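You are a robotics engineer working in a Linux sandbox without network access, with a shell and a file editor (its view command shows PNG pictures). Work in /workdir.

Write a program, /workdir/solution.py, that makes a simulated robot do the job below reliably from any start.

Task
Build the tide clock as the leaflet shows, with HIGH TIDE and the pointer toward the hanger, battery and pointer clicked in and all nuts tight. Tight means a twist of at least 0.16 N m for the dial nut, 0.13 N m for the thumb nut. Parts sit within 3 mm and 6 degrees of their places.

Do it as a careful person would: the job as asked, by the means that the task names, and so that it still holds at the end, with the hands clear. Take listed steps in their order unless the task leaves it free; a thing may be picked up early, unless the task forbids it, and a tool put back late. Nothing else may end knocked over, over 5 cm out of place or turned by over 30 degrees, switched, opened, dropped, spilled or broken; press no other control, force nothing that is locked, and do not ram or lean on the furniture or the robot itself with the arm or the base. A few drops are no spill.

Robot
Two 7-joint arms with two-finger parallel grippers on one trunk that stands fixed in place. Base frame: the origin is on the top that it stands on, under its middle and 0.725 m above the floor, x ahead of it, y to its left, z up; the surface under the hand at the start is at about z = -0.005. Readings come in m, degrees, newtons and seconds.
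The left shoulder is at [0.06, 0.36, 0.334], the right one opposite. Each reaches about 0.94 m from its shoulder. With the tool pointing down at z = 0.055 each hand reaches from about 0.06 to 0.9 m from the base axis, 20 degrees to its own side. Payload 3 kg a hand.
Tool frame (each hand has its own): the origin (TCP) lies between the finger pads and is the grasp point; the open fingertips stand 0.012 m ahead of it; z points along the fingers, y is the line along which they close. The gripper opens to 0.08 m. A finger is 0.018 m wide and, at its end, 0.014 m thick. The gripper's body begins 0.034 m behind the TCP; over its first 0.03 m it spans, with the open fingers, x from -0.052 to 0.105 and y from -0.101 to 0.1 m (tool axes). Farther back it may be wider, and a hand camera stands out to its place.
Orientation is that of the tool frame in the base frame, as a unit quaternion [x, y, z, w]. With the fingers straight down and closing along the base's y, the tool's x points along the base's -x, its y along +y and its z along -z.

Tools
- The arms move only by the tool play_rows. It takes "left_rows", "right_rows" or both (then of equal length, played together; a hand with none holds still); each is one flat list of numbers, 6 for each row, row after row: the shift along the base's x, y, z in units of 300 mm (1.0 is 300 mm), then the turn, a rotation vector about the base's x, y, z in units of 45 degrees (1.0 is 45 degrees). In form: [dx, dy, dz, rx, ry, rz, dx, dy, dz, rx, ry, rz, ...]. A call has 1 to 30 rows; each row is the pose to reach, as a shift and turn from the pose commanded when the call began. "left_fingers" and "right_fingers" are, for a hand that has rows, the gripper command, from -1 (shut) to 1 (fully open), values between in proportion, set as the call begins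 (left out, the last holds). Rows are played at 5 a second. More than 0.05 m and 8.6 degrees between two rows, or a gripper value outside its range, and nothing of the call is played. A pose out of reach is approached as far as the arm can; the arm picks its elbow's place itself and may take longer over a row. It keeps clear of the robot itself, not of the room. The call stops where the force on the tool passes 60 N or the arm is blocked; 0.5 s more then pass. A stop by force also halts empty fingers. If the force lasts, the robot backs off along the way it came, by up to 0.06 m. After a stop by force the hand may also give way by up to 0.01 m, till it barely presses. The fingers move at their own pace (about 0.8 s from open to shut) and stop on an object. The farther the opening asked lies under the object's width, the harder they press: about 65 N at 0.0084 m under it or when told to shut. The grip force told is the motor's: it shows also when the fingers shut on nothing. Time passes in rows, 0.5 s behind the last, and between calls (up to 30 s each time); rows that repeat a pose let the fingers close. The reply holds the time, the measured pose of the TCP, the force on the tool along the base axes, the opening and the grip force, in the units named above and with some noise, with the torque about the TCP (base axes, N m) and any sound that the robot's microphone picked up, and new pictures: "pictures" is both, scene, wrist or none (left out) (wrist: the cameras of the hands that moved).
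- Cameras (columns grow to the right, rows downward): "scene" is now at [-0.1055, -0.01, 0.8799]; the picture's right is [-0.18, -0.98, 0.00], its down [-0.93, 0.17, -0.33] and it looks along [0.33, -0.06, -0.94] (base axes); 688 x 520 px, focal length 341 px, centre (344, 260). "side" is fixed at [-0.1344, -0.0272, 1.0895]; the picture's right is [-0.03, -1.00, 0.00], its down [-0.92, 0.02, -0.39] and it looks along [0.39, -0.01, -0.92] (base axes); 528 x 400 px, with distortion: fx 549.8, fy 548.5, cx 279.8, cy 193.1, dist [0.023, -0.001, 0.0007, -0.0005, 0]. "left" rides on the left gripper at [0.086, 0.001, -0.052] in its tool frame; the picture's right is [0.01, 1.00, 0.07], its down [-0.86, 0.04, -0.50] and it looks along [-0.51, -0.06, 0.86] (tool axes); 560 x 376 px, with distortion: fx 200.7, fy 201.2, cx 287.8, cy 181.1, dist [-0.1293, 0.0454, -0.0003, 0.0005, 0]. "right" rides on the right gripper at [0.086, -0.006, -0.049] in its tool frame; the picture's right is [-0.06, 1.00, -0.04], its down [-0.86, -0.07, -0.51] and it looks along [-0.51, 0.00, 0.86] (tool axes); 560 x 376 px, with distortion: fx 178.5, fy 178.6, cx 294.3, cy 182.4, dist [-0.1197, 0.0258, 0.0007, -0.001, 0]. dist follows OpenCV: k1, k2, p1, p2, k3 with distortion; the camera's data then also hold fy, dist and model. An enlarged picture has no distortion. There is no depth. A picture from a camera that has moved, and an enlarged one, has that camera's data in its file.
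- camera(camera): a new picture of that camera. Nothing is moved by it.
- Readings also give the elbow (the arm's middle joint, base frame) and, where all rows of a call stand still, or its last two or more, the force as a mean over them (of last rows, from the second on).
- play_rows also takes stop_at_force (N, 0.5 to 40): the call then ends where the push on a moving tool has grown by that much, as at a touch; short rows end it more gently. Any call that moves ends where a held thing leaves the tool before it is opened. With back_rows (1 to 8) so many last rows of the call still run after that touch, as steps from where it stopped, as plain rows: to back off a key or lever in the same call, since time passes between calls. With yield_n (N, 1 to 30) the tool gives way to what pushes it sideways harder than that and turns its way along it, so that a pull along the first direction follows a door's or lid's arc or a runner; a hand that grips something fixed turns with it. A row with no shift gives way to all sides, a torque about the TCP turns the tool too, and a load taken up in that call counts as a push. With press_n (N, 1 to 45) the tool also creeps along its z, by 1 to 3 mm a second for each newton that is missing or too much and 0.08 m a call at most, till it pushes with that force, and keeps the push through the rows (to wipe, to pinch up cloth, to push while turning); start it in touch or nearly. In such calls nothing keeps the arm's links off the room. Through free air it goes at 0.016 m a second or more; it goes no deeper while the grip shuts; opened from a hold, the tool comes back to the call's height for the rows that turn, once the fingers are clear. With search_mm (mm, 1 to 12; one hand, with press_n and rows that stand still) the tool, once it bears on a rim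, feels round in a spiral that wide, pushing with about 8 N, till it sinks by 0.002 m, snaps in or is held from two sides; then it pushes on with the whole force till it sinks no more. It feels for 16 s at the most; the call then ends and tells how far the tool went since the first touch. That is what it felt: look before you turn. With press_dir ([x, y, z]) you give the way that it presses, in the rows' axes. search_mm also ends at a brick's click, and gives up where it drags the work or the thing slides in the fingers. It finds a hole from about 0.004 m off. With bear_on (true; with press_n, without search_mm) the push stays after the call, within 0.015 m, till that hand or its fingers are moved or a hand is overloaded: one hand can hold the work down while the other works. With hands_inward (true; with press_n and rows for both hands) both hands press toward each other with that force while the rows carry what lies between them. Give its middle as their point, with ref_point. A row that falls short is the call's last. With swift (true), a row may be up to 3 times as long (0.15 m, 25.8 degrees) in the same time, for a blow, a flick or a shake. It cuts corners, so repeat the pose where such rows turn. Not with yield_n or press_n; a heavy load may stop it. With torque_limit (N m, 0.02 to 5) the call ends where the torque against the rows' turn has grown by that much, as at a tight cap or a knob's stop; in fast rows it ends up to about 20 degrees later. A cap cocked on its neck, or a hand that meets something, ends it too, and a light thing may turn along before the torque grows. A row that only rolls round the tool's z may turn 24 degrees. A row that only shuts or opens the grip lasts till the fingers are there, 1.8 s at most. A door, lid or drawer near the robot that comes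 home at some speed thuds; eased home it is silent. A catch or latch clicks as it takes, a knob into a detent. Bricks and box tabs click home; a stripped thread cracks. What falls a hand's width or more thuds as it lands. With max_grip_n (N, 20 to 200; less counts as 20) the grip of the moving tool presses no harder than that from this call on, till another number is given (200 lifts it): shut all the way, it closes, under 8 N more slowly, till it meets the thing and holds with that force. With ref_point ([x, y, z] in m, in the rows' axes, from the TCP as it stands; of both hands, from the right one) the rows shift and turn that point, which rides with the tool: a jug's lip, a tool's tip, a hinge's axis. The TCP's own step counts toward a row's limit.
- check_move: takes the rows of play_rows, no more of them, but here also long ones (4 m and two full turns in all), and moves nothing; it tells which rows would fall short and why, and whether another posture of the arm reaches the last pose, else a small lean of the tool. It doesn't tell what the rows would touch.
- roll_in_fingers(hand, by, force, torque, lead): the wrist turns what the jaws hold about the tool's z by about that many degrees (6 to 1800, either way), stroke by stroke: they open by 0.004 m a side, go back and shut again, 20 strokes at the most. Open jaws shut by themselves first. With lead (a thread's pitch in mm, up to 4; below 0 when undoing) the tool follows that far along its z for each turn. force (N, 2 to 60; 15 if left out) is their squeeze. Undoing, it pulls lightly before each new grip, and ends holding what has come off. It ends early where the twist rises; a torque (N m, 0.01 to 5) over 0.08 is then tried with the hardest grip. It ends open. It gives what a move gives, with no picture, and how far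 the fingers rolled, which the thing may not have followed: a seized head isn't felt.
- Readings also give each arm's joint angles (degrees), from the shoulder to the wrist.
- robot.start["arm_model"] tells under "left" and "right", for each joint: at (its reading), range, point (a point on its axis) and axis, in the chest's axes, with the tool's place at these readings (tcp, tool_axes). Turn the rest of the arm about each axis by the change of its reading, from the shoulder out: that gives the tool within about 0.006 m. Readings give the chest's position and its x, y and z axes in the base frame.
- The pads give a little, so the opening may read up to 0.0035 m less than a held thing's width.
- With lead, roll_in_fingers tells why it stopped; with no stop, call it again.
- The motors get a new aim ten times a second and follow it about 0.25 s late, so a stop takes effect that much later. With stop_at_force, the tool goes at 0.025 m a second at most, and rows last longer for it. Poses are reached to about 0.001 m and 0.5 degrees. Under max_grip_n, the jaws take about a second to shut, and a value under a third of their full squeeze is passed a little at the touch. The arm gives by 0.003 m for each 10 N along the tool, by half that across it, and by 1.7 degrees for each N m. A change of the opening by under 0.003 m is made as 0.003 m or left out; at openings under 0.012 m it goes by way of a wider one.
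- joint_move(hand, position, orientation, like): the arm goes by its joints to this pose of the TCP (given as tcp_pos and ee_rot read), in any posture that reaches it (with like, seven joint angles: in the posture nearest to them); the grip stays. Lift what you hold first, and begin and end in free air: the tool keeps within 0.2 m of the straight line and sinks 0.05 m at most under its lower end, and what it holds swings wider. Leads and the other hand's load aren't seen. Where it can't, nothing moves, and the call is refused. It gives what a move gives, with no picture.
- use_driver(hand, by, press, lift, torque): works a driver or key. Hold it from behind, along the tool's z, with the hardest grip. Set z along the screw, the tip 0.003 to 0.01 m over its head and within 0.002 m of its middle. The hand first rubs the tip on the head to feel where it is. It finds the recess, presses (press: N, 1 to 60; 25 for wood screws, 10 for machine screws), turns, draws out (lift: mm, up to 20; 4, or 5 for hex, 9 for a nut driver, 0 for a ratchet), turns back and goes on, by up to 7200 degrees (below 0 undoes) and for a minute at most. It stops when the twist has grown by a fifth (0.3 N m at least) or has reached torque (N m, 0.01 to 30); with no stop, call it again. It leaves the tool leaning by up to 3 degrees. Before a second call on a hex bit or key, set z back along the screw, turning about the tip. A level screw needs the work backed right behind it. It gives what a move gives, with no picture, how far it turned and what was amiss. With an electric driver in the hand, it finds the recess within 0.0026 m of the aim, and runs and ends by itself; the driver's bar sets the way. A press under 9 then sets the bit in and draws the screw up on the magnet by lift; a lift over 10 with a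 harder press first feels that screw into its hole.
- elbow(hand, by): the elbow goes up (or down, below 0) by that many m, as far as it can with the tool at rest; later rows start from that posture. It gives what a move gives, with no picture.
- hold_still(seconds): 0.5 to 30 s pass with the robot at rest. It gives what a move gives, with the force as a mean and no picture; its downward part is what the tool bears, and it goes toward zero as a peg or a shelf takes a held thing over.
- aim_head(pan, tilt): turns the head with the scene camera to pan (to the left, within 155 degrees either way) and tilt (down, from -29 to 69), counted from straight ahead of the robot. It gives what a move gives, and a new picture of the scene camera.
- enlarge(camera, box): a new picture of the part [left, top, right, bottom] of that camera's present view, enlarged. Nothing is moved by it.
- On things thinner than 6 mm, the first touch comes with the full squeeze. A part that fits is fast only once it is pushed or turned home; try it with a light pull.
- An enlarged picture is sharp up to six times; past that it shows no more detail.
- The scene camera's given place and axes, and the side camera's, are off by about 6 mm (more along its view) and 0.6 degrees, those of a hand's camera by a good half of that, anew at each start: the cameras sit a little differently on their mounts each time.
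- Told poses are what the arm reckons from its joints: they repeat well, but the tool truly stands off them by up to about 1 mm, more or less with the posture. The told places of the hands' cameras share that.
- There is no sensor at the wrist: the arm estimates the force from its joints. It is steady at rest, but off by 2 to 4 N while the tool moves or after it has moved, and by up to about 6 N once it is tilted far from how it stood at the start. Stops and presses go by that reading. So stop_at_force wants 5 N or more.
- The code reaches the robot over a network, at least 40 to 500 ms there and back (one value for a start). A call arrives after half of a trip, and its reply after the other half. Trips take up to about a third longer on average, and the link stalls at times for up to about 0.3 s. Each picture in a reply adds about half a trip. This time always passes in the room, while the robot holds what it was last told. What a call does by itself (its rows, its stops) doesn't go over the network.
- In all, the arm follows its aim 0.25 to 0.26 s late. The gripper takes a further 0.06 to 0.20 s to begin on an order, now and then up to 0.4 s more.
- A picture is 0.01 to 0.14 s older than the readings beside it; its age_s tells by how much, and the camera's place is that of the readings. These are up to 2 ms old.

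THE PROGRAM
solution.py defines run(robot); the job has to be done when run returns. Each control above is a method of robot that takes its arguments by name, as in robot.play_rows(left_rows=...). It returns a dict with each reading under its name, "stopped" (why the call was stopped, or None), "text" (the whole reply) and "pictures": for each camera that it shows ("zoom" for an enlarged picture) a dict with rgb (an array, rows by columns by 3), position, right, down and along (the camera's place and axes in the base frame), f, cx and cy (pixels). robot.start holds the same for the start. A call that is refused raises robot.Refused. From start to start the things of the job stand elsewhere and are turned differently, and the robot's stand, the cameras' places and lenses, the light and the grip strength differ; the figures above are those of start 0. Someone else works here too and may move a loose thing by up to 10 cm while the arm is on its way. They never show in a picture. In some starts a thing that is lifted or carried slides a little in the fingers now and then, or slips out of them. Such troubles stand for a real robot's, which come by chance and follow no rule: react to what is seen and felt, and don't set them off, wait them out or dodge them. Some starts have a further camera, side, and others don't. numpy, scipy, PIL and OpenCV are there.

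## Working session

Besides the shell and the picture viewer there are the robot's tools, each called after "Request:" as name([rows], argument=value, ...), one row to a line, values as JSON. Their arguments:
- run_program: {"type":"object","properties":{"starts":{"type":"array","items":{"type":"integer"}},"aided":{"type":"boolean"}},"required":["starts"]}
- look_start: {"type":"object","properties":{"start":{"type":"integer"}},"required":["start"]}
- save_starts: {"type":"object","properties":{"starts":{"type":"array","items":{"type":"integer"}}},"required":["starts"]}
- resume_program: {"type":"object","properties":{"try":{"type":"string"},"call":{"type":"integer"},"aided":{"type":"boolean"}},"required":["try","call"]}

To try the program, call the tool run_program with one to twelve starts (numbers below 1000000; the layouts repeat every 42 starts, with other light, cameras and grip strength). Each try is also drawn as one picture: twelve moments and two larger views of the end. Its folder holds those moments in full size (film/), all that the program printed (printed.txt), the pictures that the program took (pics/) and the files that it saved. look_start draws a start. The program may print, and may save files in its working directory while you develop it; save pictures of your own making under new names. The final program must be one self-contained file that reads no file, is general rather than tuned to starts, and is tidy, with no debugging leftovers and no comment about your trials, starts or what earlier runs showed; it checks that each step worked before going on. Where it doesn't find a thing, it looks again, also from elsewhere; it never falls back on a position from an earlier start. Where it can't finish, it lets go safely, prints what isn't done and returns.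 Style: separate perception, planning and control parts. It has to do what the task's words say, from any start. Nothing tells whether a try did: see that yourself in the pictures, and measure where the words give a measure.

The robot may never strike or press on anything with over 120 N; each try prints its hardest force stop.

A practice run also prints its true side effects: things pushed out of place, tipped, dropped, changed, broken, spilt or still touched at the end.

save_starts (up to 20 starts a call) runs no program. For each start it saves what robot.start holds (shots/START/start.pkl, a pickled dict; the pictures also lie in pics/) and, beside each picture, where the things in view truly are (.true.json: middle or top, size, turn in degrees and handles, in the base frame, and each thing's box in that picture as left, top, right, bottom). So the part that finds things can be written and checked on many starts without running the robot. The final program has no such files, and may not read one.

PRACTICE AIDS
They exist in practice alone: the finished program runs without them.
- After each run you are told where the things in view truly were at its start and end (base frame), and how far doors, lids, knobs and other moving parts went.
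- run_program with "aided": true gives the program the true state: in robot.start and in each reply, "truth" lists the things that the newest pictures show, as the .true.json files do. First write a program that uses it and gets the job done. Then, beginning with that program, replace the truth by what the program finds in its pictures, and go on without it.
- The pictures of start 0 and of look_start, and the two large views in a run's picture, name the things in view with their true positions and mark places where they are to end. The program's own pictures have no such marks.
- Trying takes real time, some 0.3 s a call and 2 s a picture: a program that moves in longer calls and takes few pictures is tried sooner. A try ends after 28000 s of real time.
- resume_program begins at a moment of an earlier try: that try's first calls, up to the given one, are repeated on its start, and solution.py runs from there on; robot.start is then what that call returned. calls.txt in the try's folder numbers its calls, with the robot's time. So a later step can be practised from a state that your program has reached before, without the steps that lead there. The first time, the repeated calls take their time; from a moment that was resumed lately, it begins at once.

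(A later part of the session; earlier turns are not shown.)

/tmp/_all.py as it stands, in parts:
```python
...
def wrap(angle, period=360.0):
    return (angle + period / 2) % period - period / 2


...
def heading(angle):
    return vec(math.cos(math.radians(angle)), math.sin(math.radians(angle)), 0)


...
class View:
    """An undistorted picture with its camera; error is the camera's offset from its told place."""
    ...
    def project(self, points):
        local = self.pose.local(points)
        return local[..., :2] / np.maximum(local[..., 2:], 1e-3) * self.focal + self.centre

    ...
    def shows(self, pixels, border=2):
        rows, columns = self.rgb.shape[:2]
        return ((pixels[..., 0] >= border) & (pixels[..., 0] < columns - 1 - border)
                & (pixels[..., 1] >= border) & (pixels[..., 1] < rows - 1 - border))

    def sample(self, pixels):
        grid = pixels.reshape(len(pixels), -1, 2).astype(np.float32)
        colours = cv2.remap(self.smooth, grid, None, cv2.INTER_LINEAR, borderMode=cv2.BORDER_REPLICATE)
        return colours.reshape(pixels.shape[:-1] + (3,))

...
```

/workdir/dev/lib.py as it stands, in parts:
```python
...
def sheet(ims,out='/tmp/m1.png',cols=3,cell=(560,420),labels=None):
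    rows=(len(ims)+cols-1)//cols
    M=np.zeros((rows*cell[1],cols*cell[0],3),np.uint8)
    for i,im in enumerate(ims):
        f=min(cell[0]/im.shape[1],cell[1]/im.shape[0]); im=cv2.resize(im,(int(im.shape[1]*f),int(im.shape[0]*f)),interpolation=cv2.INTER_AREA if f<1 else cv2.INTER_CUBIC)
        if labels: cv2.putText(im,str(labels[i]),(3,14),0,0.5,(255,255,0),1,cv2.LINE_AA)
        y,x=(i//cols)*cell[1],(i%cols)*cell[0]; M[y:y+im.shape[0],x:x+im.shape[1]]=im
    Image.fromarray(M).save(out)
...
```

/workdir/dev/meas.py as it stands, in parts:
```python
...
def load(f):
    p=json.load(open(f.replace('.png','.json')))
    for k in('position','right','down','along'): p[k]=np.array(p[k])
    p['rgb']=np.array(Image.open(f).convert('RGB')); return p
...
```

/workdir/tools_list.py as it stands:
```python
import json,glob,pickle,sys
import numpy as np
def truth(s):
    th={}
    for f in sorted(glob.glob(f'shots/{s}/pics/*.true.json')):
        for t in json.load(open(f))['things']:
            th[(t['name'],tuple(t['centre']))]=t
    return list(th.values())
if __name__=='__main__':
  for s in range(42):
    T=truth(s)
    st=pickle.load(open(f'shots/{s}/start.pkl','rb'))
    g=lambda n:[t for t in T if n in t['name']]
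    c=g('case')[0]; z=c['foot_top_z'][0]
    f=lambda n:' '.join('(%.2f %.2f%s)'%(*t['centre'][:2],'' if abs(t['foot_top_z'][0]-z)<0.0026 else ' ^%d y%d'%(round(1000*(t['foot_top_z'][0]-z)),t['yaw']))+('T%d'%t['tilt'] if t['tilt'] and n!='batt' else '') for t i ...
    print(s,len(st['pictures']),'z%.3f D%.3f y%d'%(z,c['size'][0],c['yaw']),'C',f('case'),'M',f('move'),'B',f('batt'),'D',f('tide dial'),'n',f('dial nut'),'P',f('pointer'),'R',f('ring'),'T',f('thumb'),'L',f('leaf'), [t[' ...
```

View /tmp/m1.png

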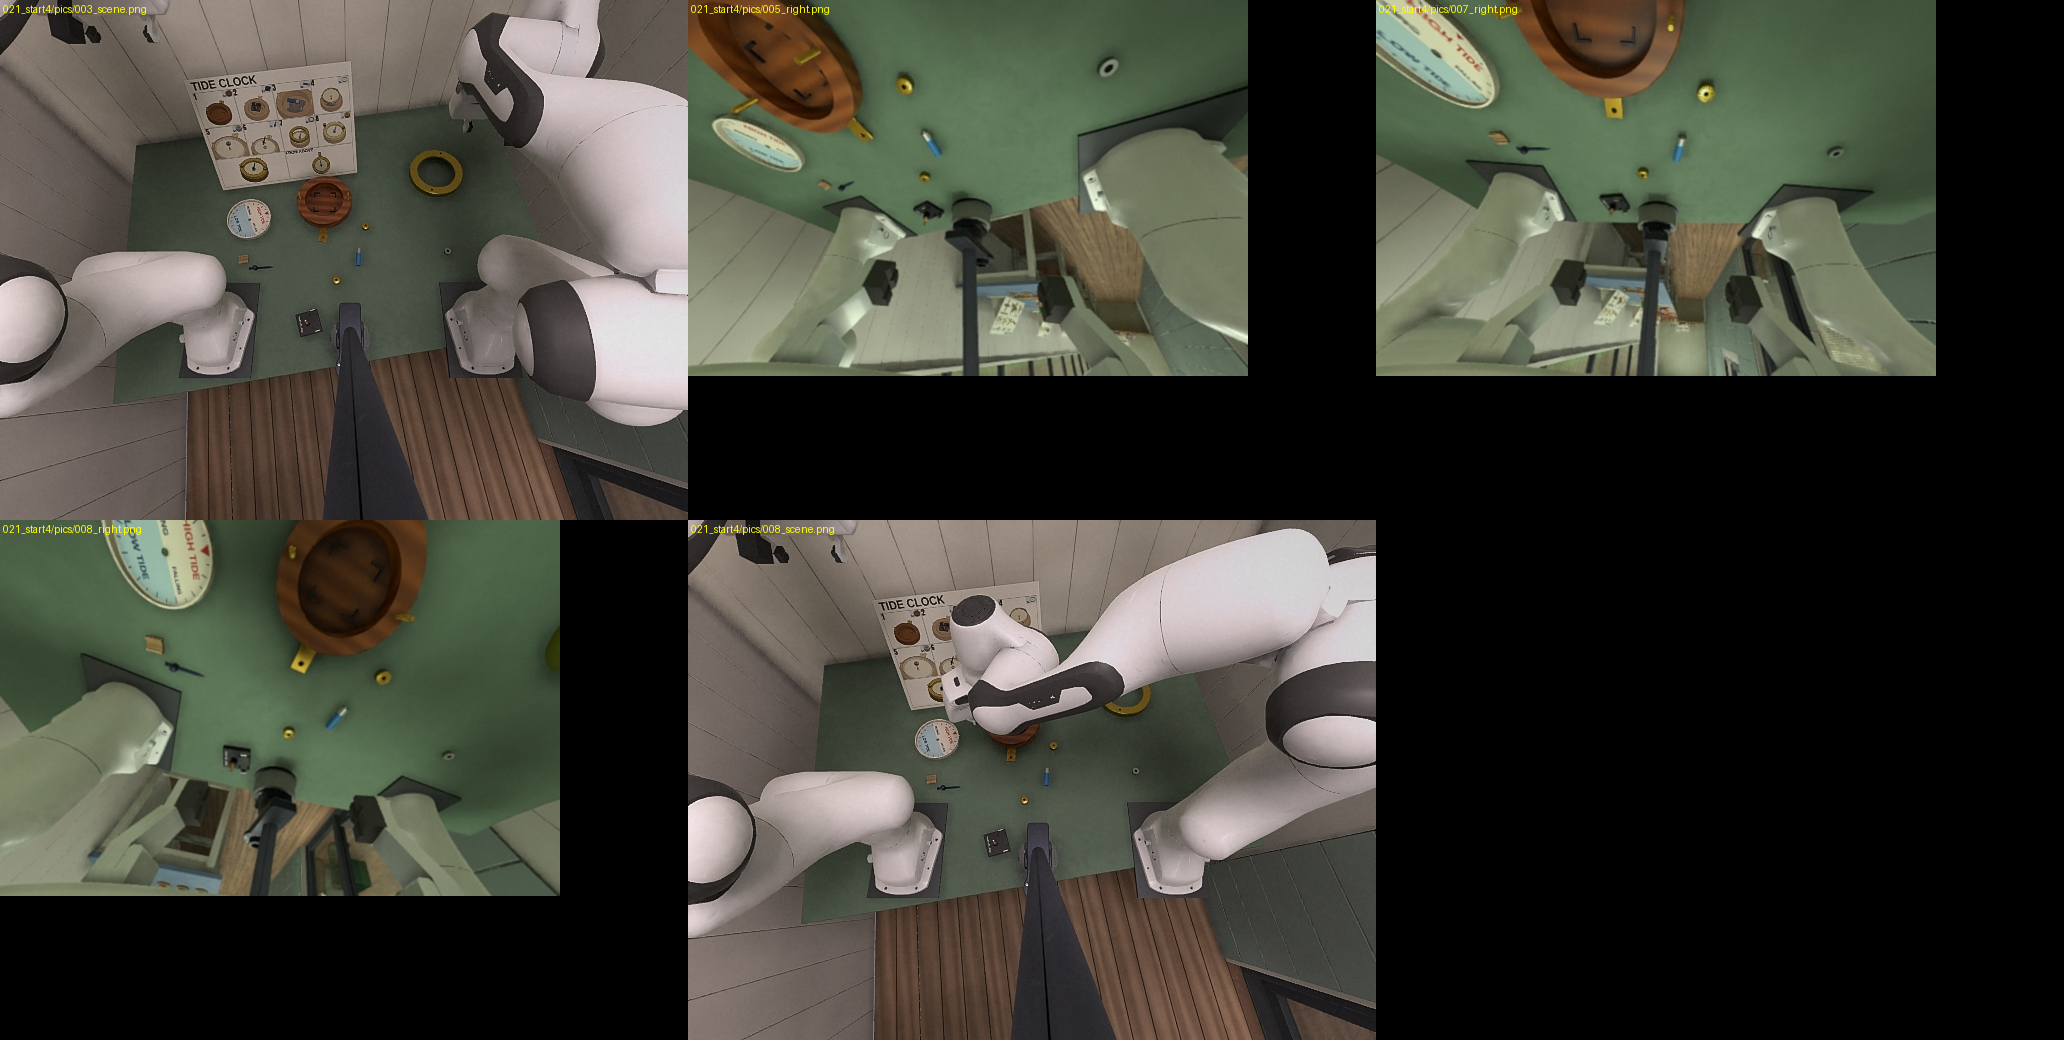

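```bash
cd /workdir
cat > dev/t4.py <<'EOF'
from lib import *
import pickle,sys
sys.path.insert(0,'/workdir'); os.chdir('/workdir')
from tools_list import truth
def tones(rgb):
    g=np.log(rgb+8.0); return np.stack([g[...,0]-g[...,1],g[...,2]-g[...,1],g.mean(-1)],-1)
ims=[];L=list(range(42))
xs=np.arange(1.1,-0.4,-0.005); ys=np.arange(0.95,-0.95,-0.005)
G=np.stack([*np.meshgrid(xs,ys,indexing='ij'),np.full((len(xs),len(ys)),-0.005)],-1)
for s in L:
    st=pickle.load(open(f'shots/{s}/start.pkl','rb')); v=View(st['pictures']['scene'],np.zeros(6))
    px=v.project(G); rgb=v.sample(px); T=tones(cv2.GaussianBlur(rgb,(0,0),0.8))
    core=(G[...,0]>0.1)&(G[...,0]<0.5)&(abs(G[...,1])<0.3)&(T[...,0]<-0.07)&(T[...,1]<-0.07)
    ref=np.median(T[core],0)
    d=np.linalg.norm((T-ref)[...,:2],axis=-1)
    m=((d<0.28*np.linalg.norm(ref[:2]))&v.shows(px)&(abs(T[...,2]-ref[2])<0.7)).astype(np.uint8)
    m=cv2.morphologyEx(m,cv2.MORPH_OPEN,np.ones((3,3)))
    n,lab=cv2.connectedComponents(m,connectivity=4)
    keep=np.isin(lab,[k for k in range(1,n) if (core&(lab==k)).sum()>50])
    (c,wh,a)=r=cv2.minAreaRect(np.argwhere(keep)[:,::-1].astype(np.float32))
    im=rgb.astype(np.uint8).copy(); im[m>0,2]=200; im[keep,1]=220; cv2.polylines(im,[cv2.boxPoints(r).astype(int)],True,(255,0,0),1)
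    lf=[t for t in truth(s) if 'leaf' in t['name']][0]; yaw=lf['yaw']+90; ty=yaw+wrap(-a-yaw,90)
    P=G[keep]; f=heading(ty); l=heading(ty+90); c=np.array(lf['centre'])
    print(s,ref.round(2),'%.2f x %.2f'%tuple(sorted(np.array(wh)*.005)),'dyaw %.0f'%(ty-yaw),'leaf to far %.3f left %.2f right %.2f'%((P@f).max()-c@f,(P@l).max()-c@l,c@l-(P@l).min()))
    ims.append(im)
sheet(ims,cols=7,cell=(270,214),labels=L)
EOF
cd dev && python t4.py
```

```text
0 [-0.14 -0.24  4.47] 0.84 x 1.26 dyaw 6 leaf to far 0.145 left 0.63 right 0.63
1 [-0.19 -0.33  4.53] 0.82 x 1.24 dyaw 0 leaf to far 0.104 left 0.61 right 0.63
2 [-0.2  -0.25  4.55] 0.84 x 1.26 dyaw 0 leaf to far 0.137 left 0.56 right 0.70
3 [-0.1  -0.38  4.58] 0.83 x 1.24 dyaw 3 leaf to far 0.112 left 0.66 right 0.58
4 [-0.09 -0.16  4.51] 0.83 x 1.25 dyaw 1 leaf to far 0.144 left 0.50 right 0.76
5 [-0.11 -0.27  4.58] 0.83 x 1.24 dyaw -1 leaf to far 0.117 left 0.65 right 0.59
6 [-0.14 -0.24  4.68] 0.84 x 1.25 dyaw 0 leaf to far 0.117 left 0.63 right 0.63
7 [-0.15 -0.25  4.61] 0.84 x 1.25 dyaw 1 leaf to far 0.113 left 0.64 right 0.61
8 [-0.11 -0.39  4.38] 0.83 x 1.26 dyaw 0 leaf to far 0.112 left 0.61 right 0.65
9 [-0.13 -0.32  4.63] 0.83 x 1.24 dyaw 2 leaf to far 0.129 left 0.61 right 0.63
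10 [-0.12 -0.26  4.51] 0.83 x 1.24 dyaw -2 leaf to far 0.123 left 0.58 right 0.66
11 [-0.14 -0.36  4.82] 0.85 x 1.26 dyaw -0 leaf to far 0.144 left 0.65 right 0.61
12 [-0.12 -0.35  4.38] 0.83 x 1.24 dyaw 0 leaf to far 0.127 left 0.62 right 0.62Traceback (most recent call last):
  File "/workdir/dev/t4.py", line 24, in <module>
    print(s,ref.round(2),'%.2f x %.2f'%tuple(sorted(np.array(wh)*.005)),'dyaw %.0f'%(ty-yaw),'leaf to far %.3f left %.2f right %.2f'%((P@f).max()-c@f,(P@l).max()-c@l,c@l-(P@l).min()))
                                                                                                                                      ~~~~~~~~~^^
    return umr_maximum(a, axis, None, out, keepdims, initial, where)
ValueError: zero-size array to reduction operation maximum which has no identity
```

View /tmp/m1.png

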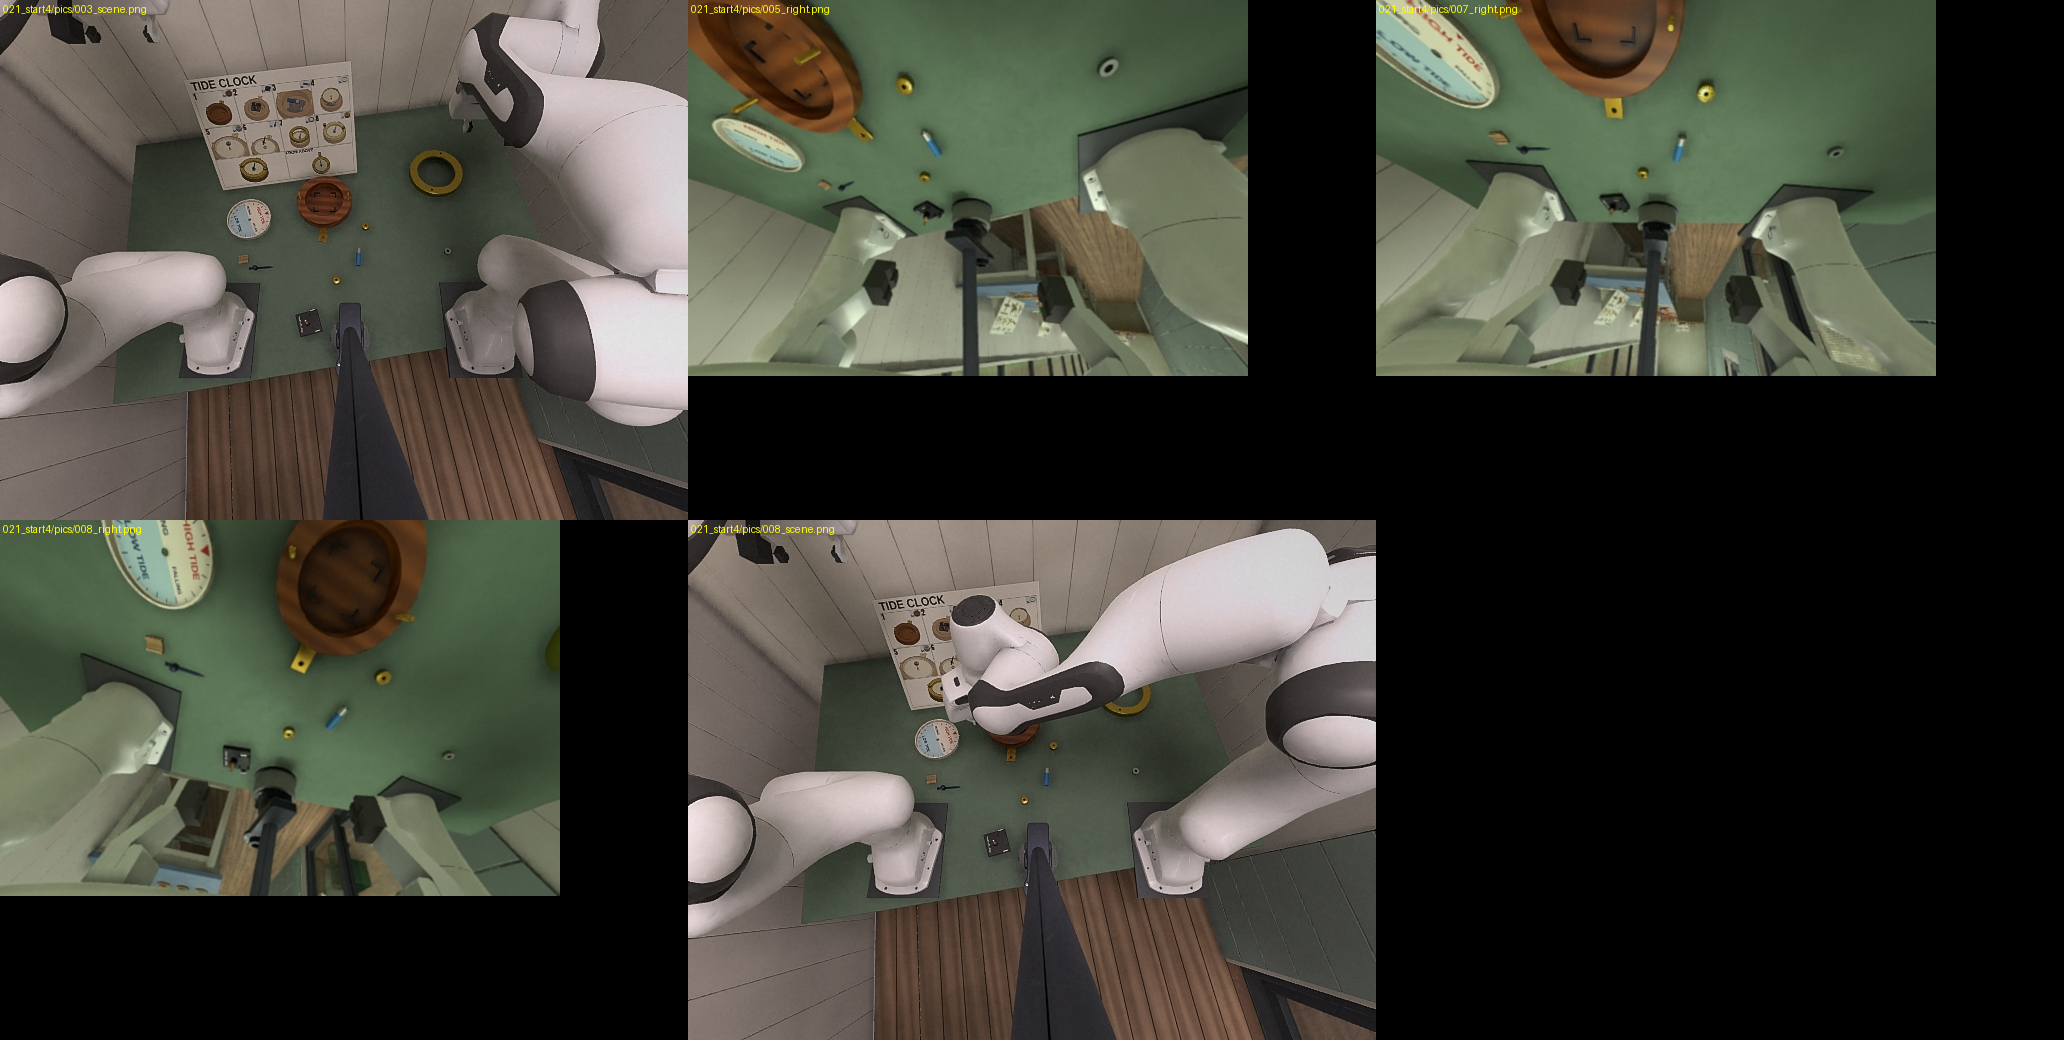

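```bash
cd /workdir/dev && sed -i 's/&(T\[...,0\]<-0.07)&(T\[...,1\]<-0.07)//' t4.py && sed -i 's/^    ref=np.median(T\[core\],0)/    ref=np.median(T[core],0)\n    for r in(.15,.08,.05): ref=np.median(T[core\&(np.linalg.norm((T-ref)[...,:2],axis=-1)<r)],0)\n    W=np.median(tones(v.sample(v.project(np.array([[x,a*.32,z] for a in(-1,1) for x in(-.02,0,.03,.06) for z in(.06,.09,.12)])))),0)/; s/print(s,ref.round(2),/print(s,ref.round(2),(ref-W).round(2),/' t4.py && python t4.py
```

```text
0 [-0.14 -0.24  4.47] [-0.16 -0.17 -0.63] 0.84 x 1.26 dyaw 6 leaf to far 0.145 left 0.63 right 0.63
1 [-0.19 -0.33  4.54] [-0.15 -0.3  -0.65] 0.82 x 1.24 dyaw 0 leaf to far 0.104 left 0.61 right 0.63
2 [-0.2  -0.25  4.56] [-0.16 -0.15 -0.63] 0.84 x 1.26 dyaw 0 leaf to far 0.137 left 0.56 right 0.70
3 [-0.1  -0.38  4.58] [-0.19 -0.31 -0.58] 0.83 x 1.24 dyaw 3 leaf to far 0.112 left 0.66 right 0.58
4 [-0.09 -0.16  4.51] [-0.16 -0.15 -0.55] 0.83 x 1.25 dyaw 1 leaf to far 0.144 left 0.50 right 0.76
5 [-0.11 -0.27  4.58] [-0.13 -0.23 -0.58] 0.83 x 1.24 dyaw -1 leaf to far 0.117 left 0.65 right 0.59
6 [-0.14 -0.24  4.69] [-0.1  -0.17 -0.48] 0.84 x 1.25 dyaw 0 leaf to far 0.117 left 0.63 right 0.63
7 [-0.15 -0.25  4.61] [-0.21 -0.25 -0.49] 0.84 x 1.25 dyaw 1 leaf to far 0.113 left 0.64 right 0.61
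8 [-0.11 -0.39  4.38] [-0.15 -0.23 -0.61] 0.83 x 1.26 dyaw 0 leaf to far 0.112 left 0.61 right 0.65
9 [-0.13 -0.32  4.63] [-0.2  -0.27 -0.65] 0.83 x 1.24 dyaw 2 leaf to far 0.128 left 0.61 right 0.63
10 [-0.12 -0.26  4.51] [-0.16 -0.19 -0.67] 0.83 x 1.24 dyaw -2 leaf to far 0.123 left 0.58 right 0.66
11 [-0.14 -0.36  4.82] [-0.17 -0.19 -0.5 ] 0.85 x 1.26 dyaw -0 leaf to far 0.144 left 0.65 right 0.61
12 [-0.13 -0.35  4.38] [-0.22 -0.29 -0.88] 0.83 x 1.24 dyaw 0 leaf to far 0.127 left 0.62 right 0.62
13 [-0.   -0.37  4.46] [-0.14 -0.31 -0.78] 0.84 x 1.26 dyaw -2 leaf to far 0.155 left 0.56 right 0.70
14 [-0.12 -0.29  4.47] [-0.19 -0.21 -0.71] 0.84 x 1.26 dyaw 1 leaf to far 0.132 left 0.66 right 0.61
15 [-0.05 -0.32  4.56] [-0.19 -0.25 -0.68] 0.83 x 1.25 dyaw 3 leaf to far 0.120 left 0.60 right 0.65
16 [-0.14 -0.35  4.43] [-0.18 -0.23 -0.67] 0.85 x 1.27 dyaw -0 leaf to far 0.143 left 0.62 right 0.65
17 [-0.06 -0.36  4.64] [-0.13 -0.28 -0.59] 0.85 x 1.26 dyaw -2 leaf to far 0.143 left 0.64 right 0.62
18 [-0.15 -0.25  4.62] [-0.19 -0.18 -0.57] 0.84 x 1.25 dyaw -1 leaf to far 0.169 left 0.59 right 0.66
19 [-0.11 -0.3   4.24] [-0.17 -0.2  -0.79] 0.85 x 1.27 dyaw 1 leaf to far 0.142 left 0.55 right 0.72
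20 [-0.25 -0.26  4.64] [-0.18 -0.23 -0.59] 0.83 x 1.24 dyaw 2 leaf to far 0.105 left 0.65 right 0.59
21 [-0.1  -0.35  4.6 ] [-0.14 -0.19 -0.69] 0.84 x 1.26 dyaw -1 leaf to far 0.136 left 0.66 right 0.60
22 [-0.05 -0.35  4.61] [-0.18 -0.23 -0.47] 0.84 x 1.26 dyaw -2 leaf to far 0.138 left 0.63 right 0.63
23 [-0.02 -0.33  4.53] [-0.15 -0.31 -0.65] 0.83 x 1.25 dyaw -1 leaf to far 0.120 left 0.61 right 0.64
24 [-0.17 -0.31  4.58] [-0.18 -0.24 -0.74] 0.84 x 1.25 dyaw -3 leaf to far 0.122 left 0.59 right 0.66
25 [-0.07 -0.28  4.56] [-0.18 -0.25 -0.81] 0.85 x 1.26 dyaw 3 leaf to far 0.139 left 0.62 right 0.64
26 [-0.14 -0.18  4.27] [-0.19 -0.19 -0.76] 0.82 x 1.24 dyaw 1 leaf to far 0.098 left 0.57 right 0.67
27 [-0.13 -0.32  4.66] [-0.18 -0.22 -0.56] 0.84 x 1.26 dyaw 0 leaf to far 0.133 left 0.61 right 0.65
28 [-0.12 -0.27  4.48] [-0.17 -0.18 -0.61] 0.85 x 1.28 dyaw 1 leaf to far 0.142 left 0.62 right 0.65
29 [-0.14 -0.32  4.37] [-0.13 -0.31 -0.92] 0.84 x 1.25 dyaw -5 leaf to far 0.148 left 0.53 right 0.73
30 [-0.05 -0.25  4.45] [-0.16 -0.18 -0.78] 0.84 x 1.26 dyaw -7 leaf to far 0.127 left 0.53 right 0.72
31 [-0.14 -0.23  4.55] [-0.17 -0.18 -0.68] 0.85 x 1.26 dyaw -0 leaf to far 0.144 left 0.61 right 0.65
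32 [-0.2  -0.35  4.57] [-0.14 -0.29 -0.61] 0.84 x 1.26 dyaw 2 leaf to far 0.155 left 0.57 right 0.69
33 [-0.12 -0.22  4.54] [-0.14 -0.16 -0.69] 0.83 x 1.25 dyaw -2 leaf to far 0.092 left 0.63 right 0.63
34 [-0.11 -0.24  4.61] [-0.15 -0.11 -0.64] 0.84 x 1.26 dyaw -4 leaf to far 0.124 left 0.52 right 0.74
35 [-0.12 -0.26  4.62] [-0.17 -0.17 -0.64] 0.84 x 1.26 dyaw 0 leaf to far 0.139 left 0.64 right 0.62
36 [-0.13 -0.42  4.35] [-0.15 -0.32 -0.79] 0.83 x 1.25 dyaw -0 leaf to far 0.136 left 0.57 right 0.68
37 [-0.12 -0.17  4.58] [-0.14 -0.18 -0.67] 0.83 x 1.24 dyaw -0 leaf to far 0.101 left 0.58 right 0.66
38 [-0.12 -0.33  4.66] [-0.18 -0.23 -0.53] 0.84 x 1.26 dyaw 5 leaf to far 0.143 left 0.54 right 0.72
39 [-0.11 -0.25  4.67] [-0.19 -0.2  -0.67] 0.84 x 1.26 dyaw -1 leaf to far 0.118 left 0.65 right 0.61
40 [-0.05 -0.18  4.41] [-0.11 -0.2  -0.87] 0.83 x 1.24 dyaw -0 leaf to far 0.139 left 0.61 right 0.63
41 [-0.12 -0.25  4.7 ] [-0.18 -0.15 -0.62] 0.83 x 1.25 dyaw 0 leaf to far 0.126 left 0.61 right 0.64
```

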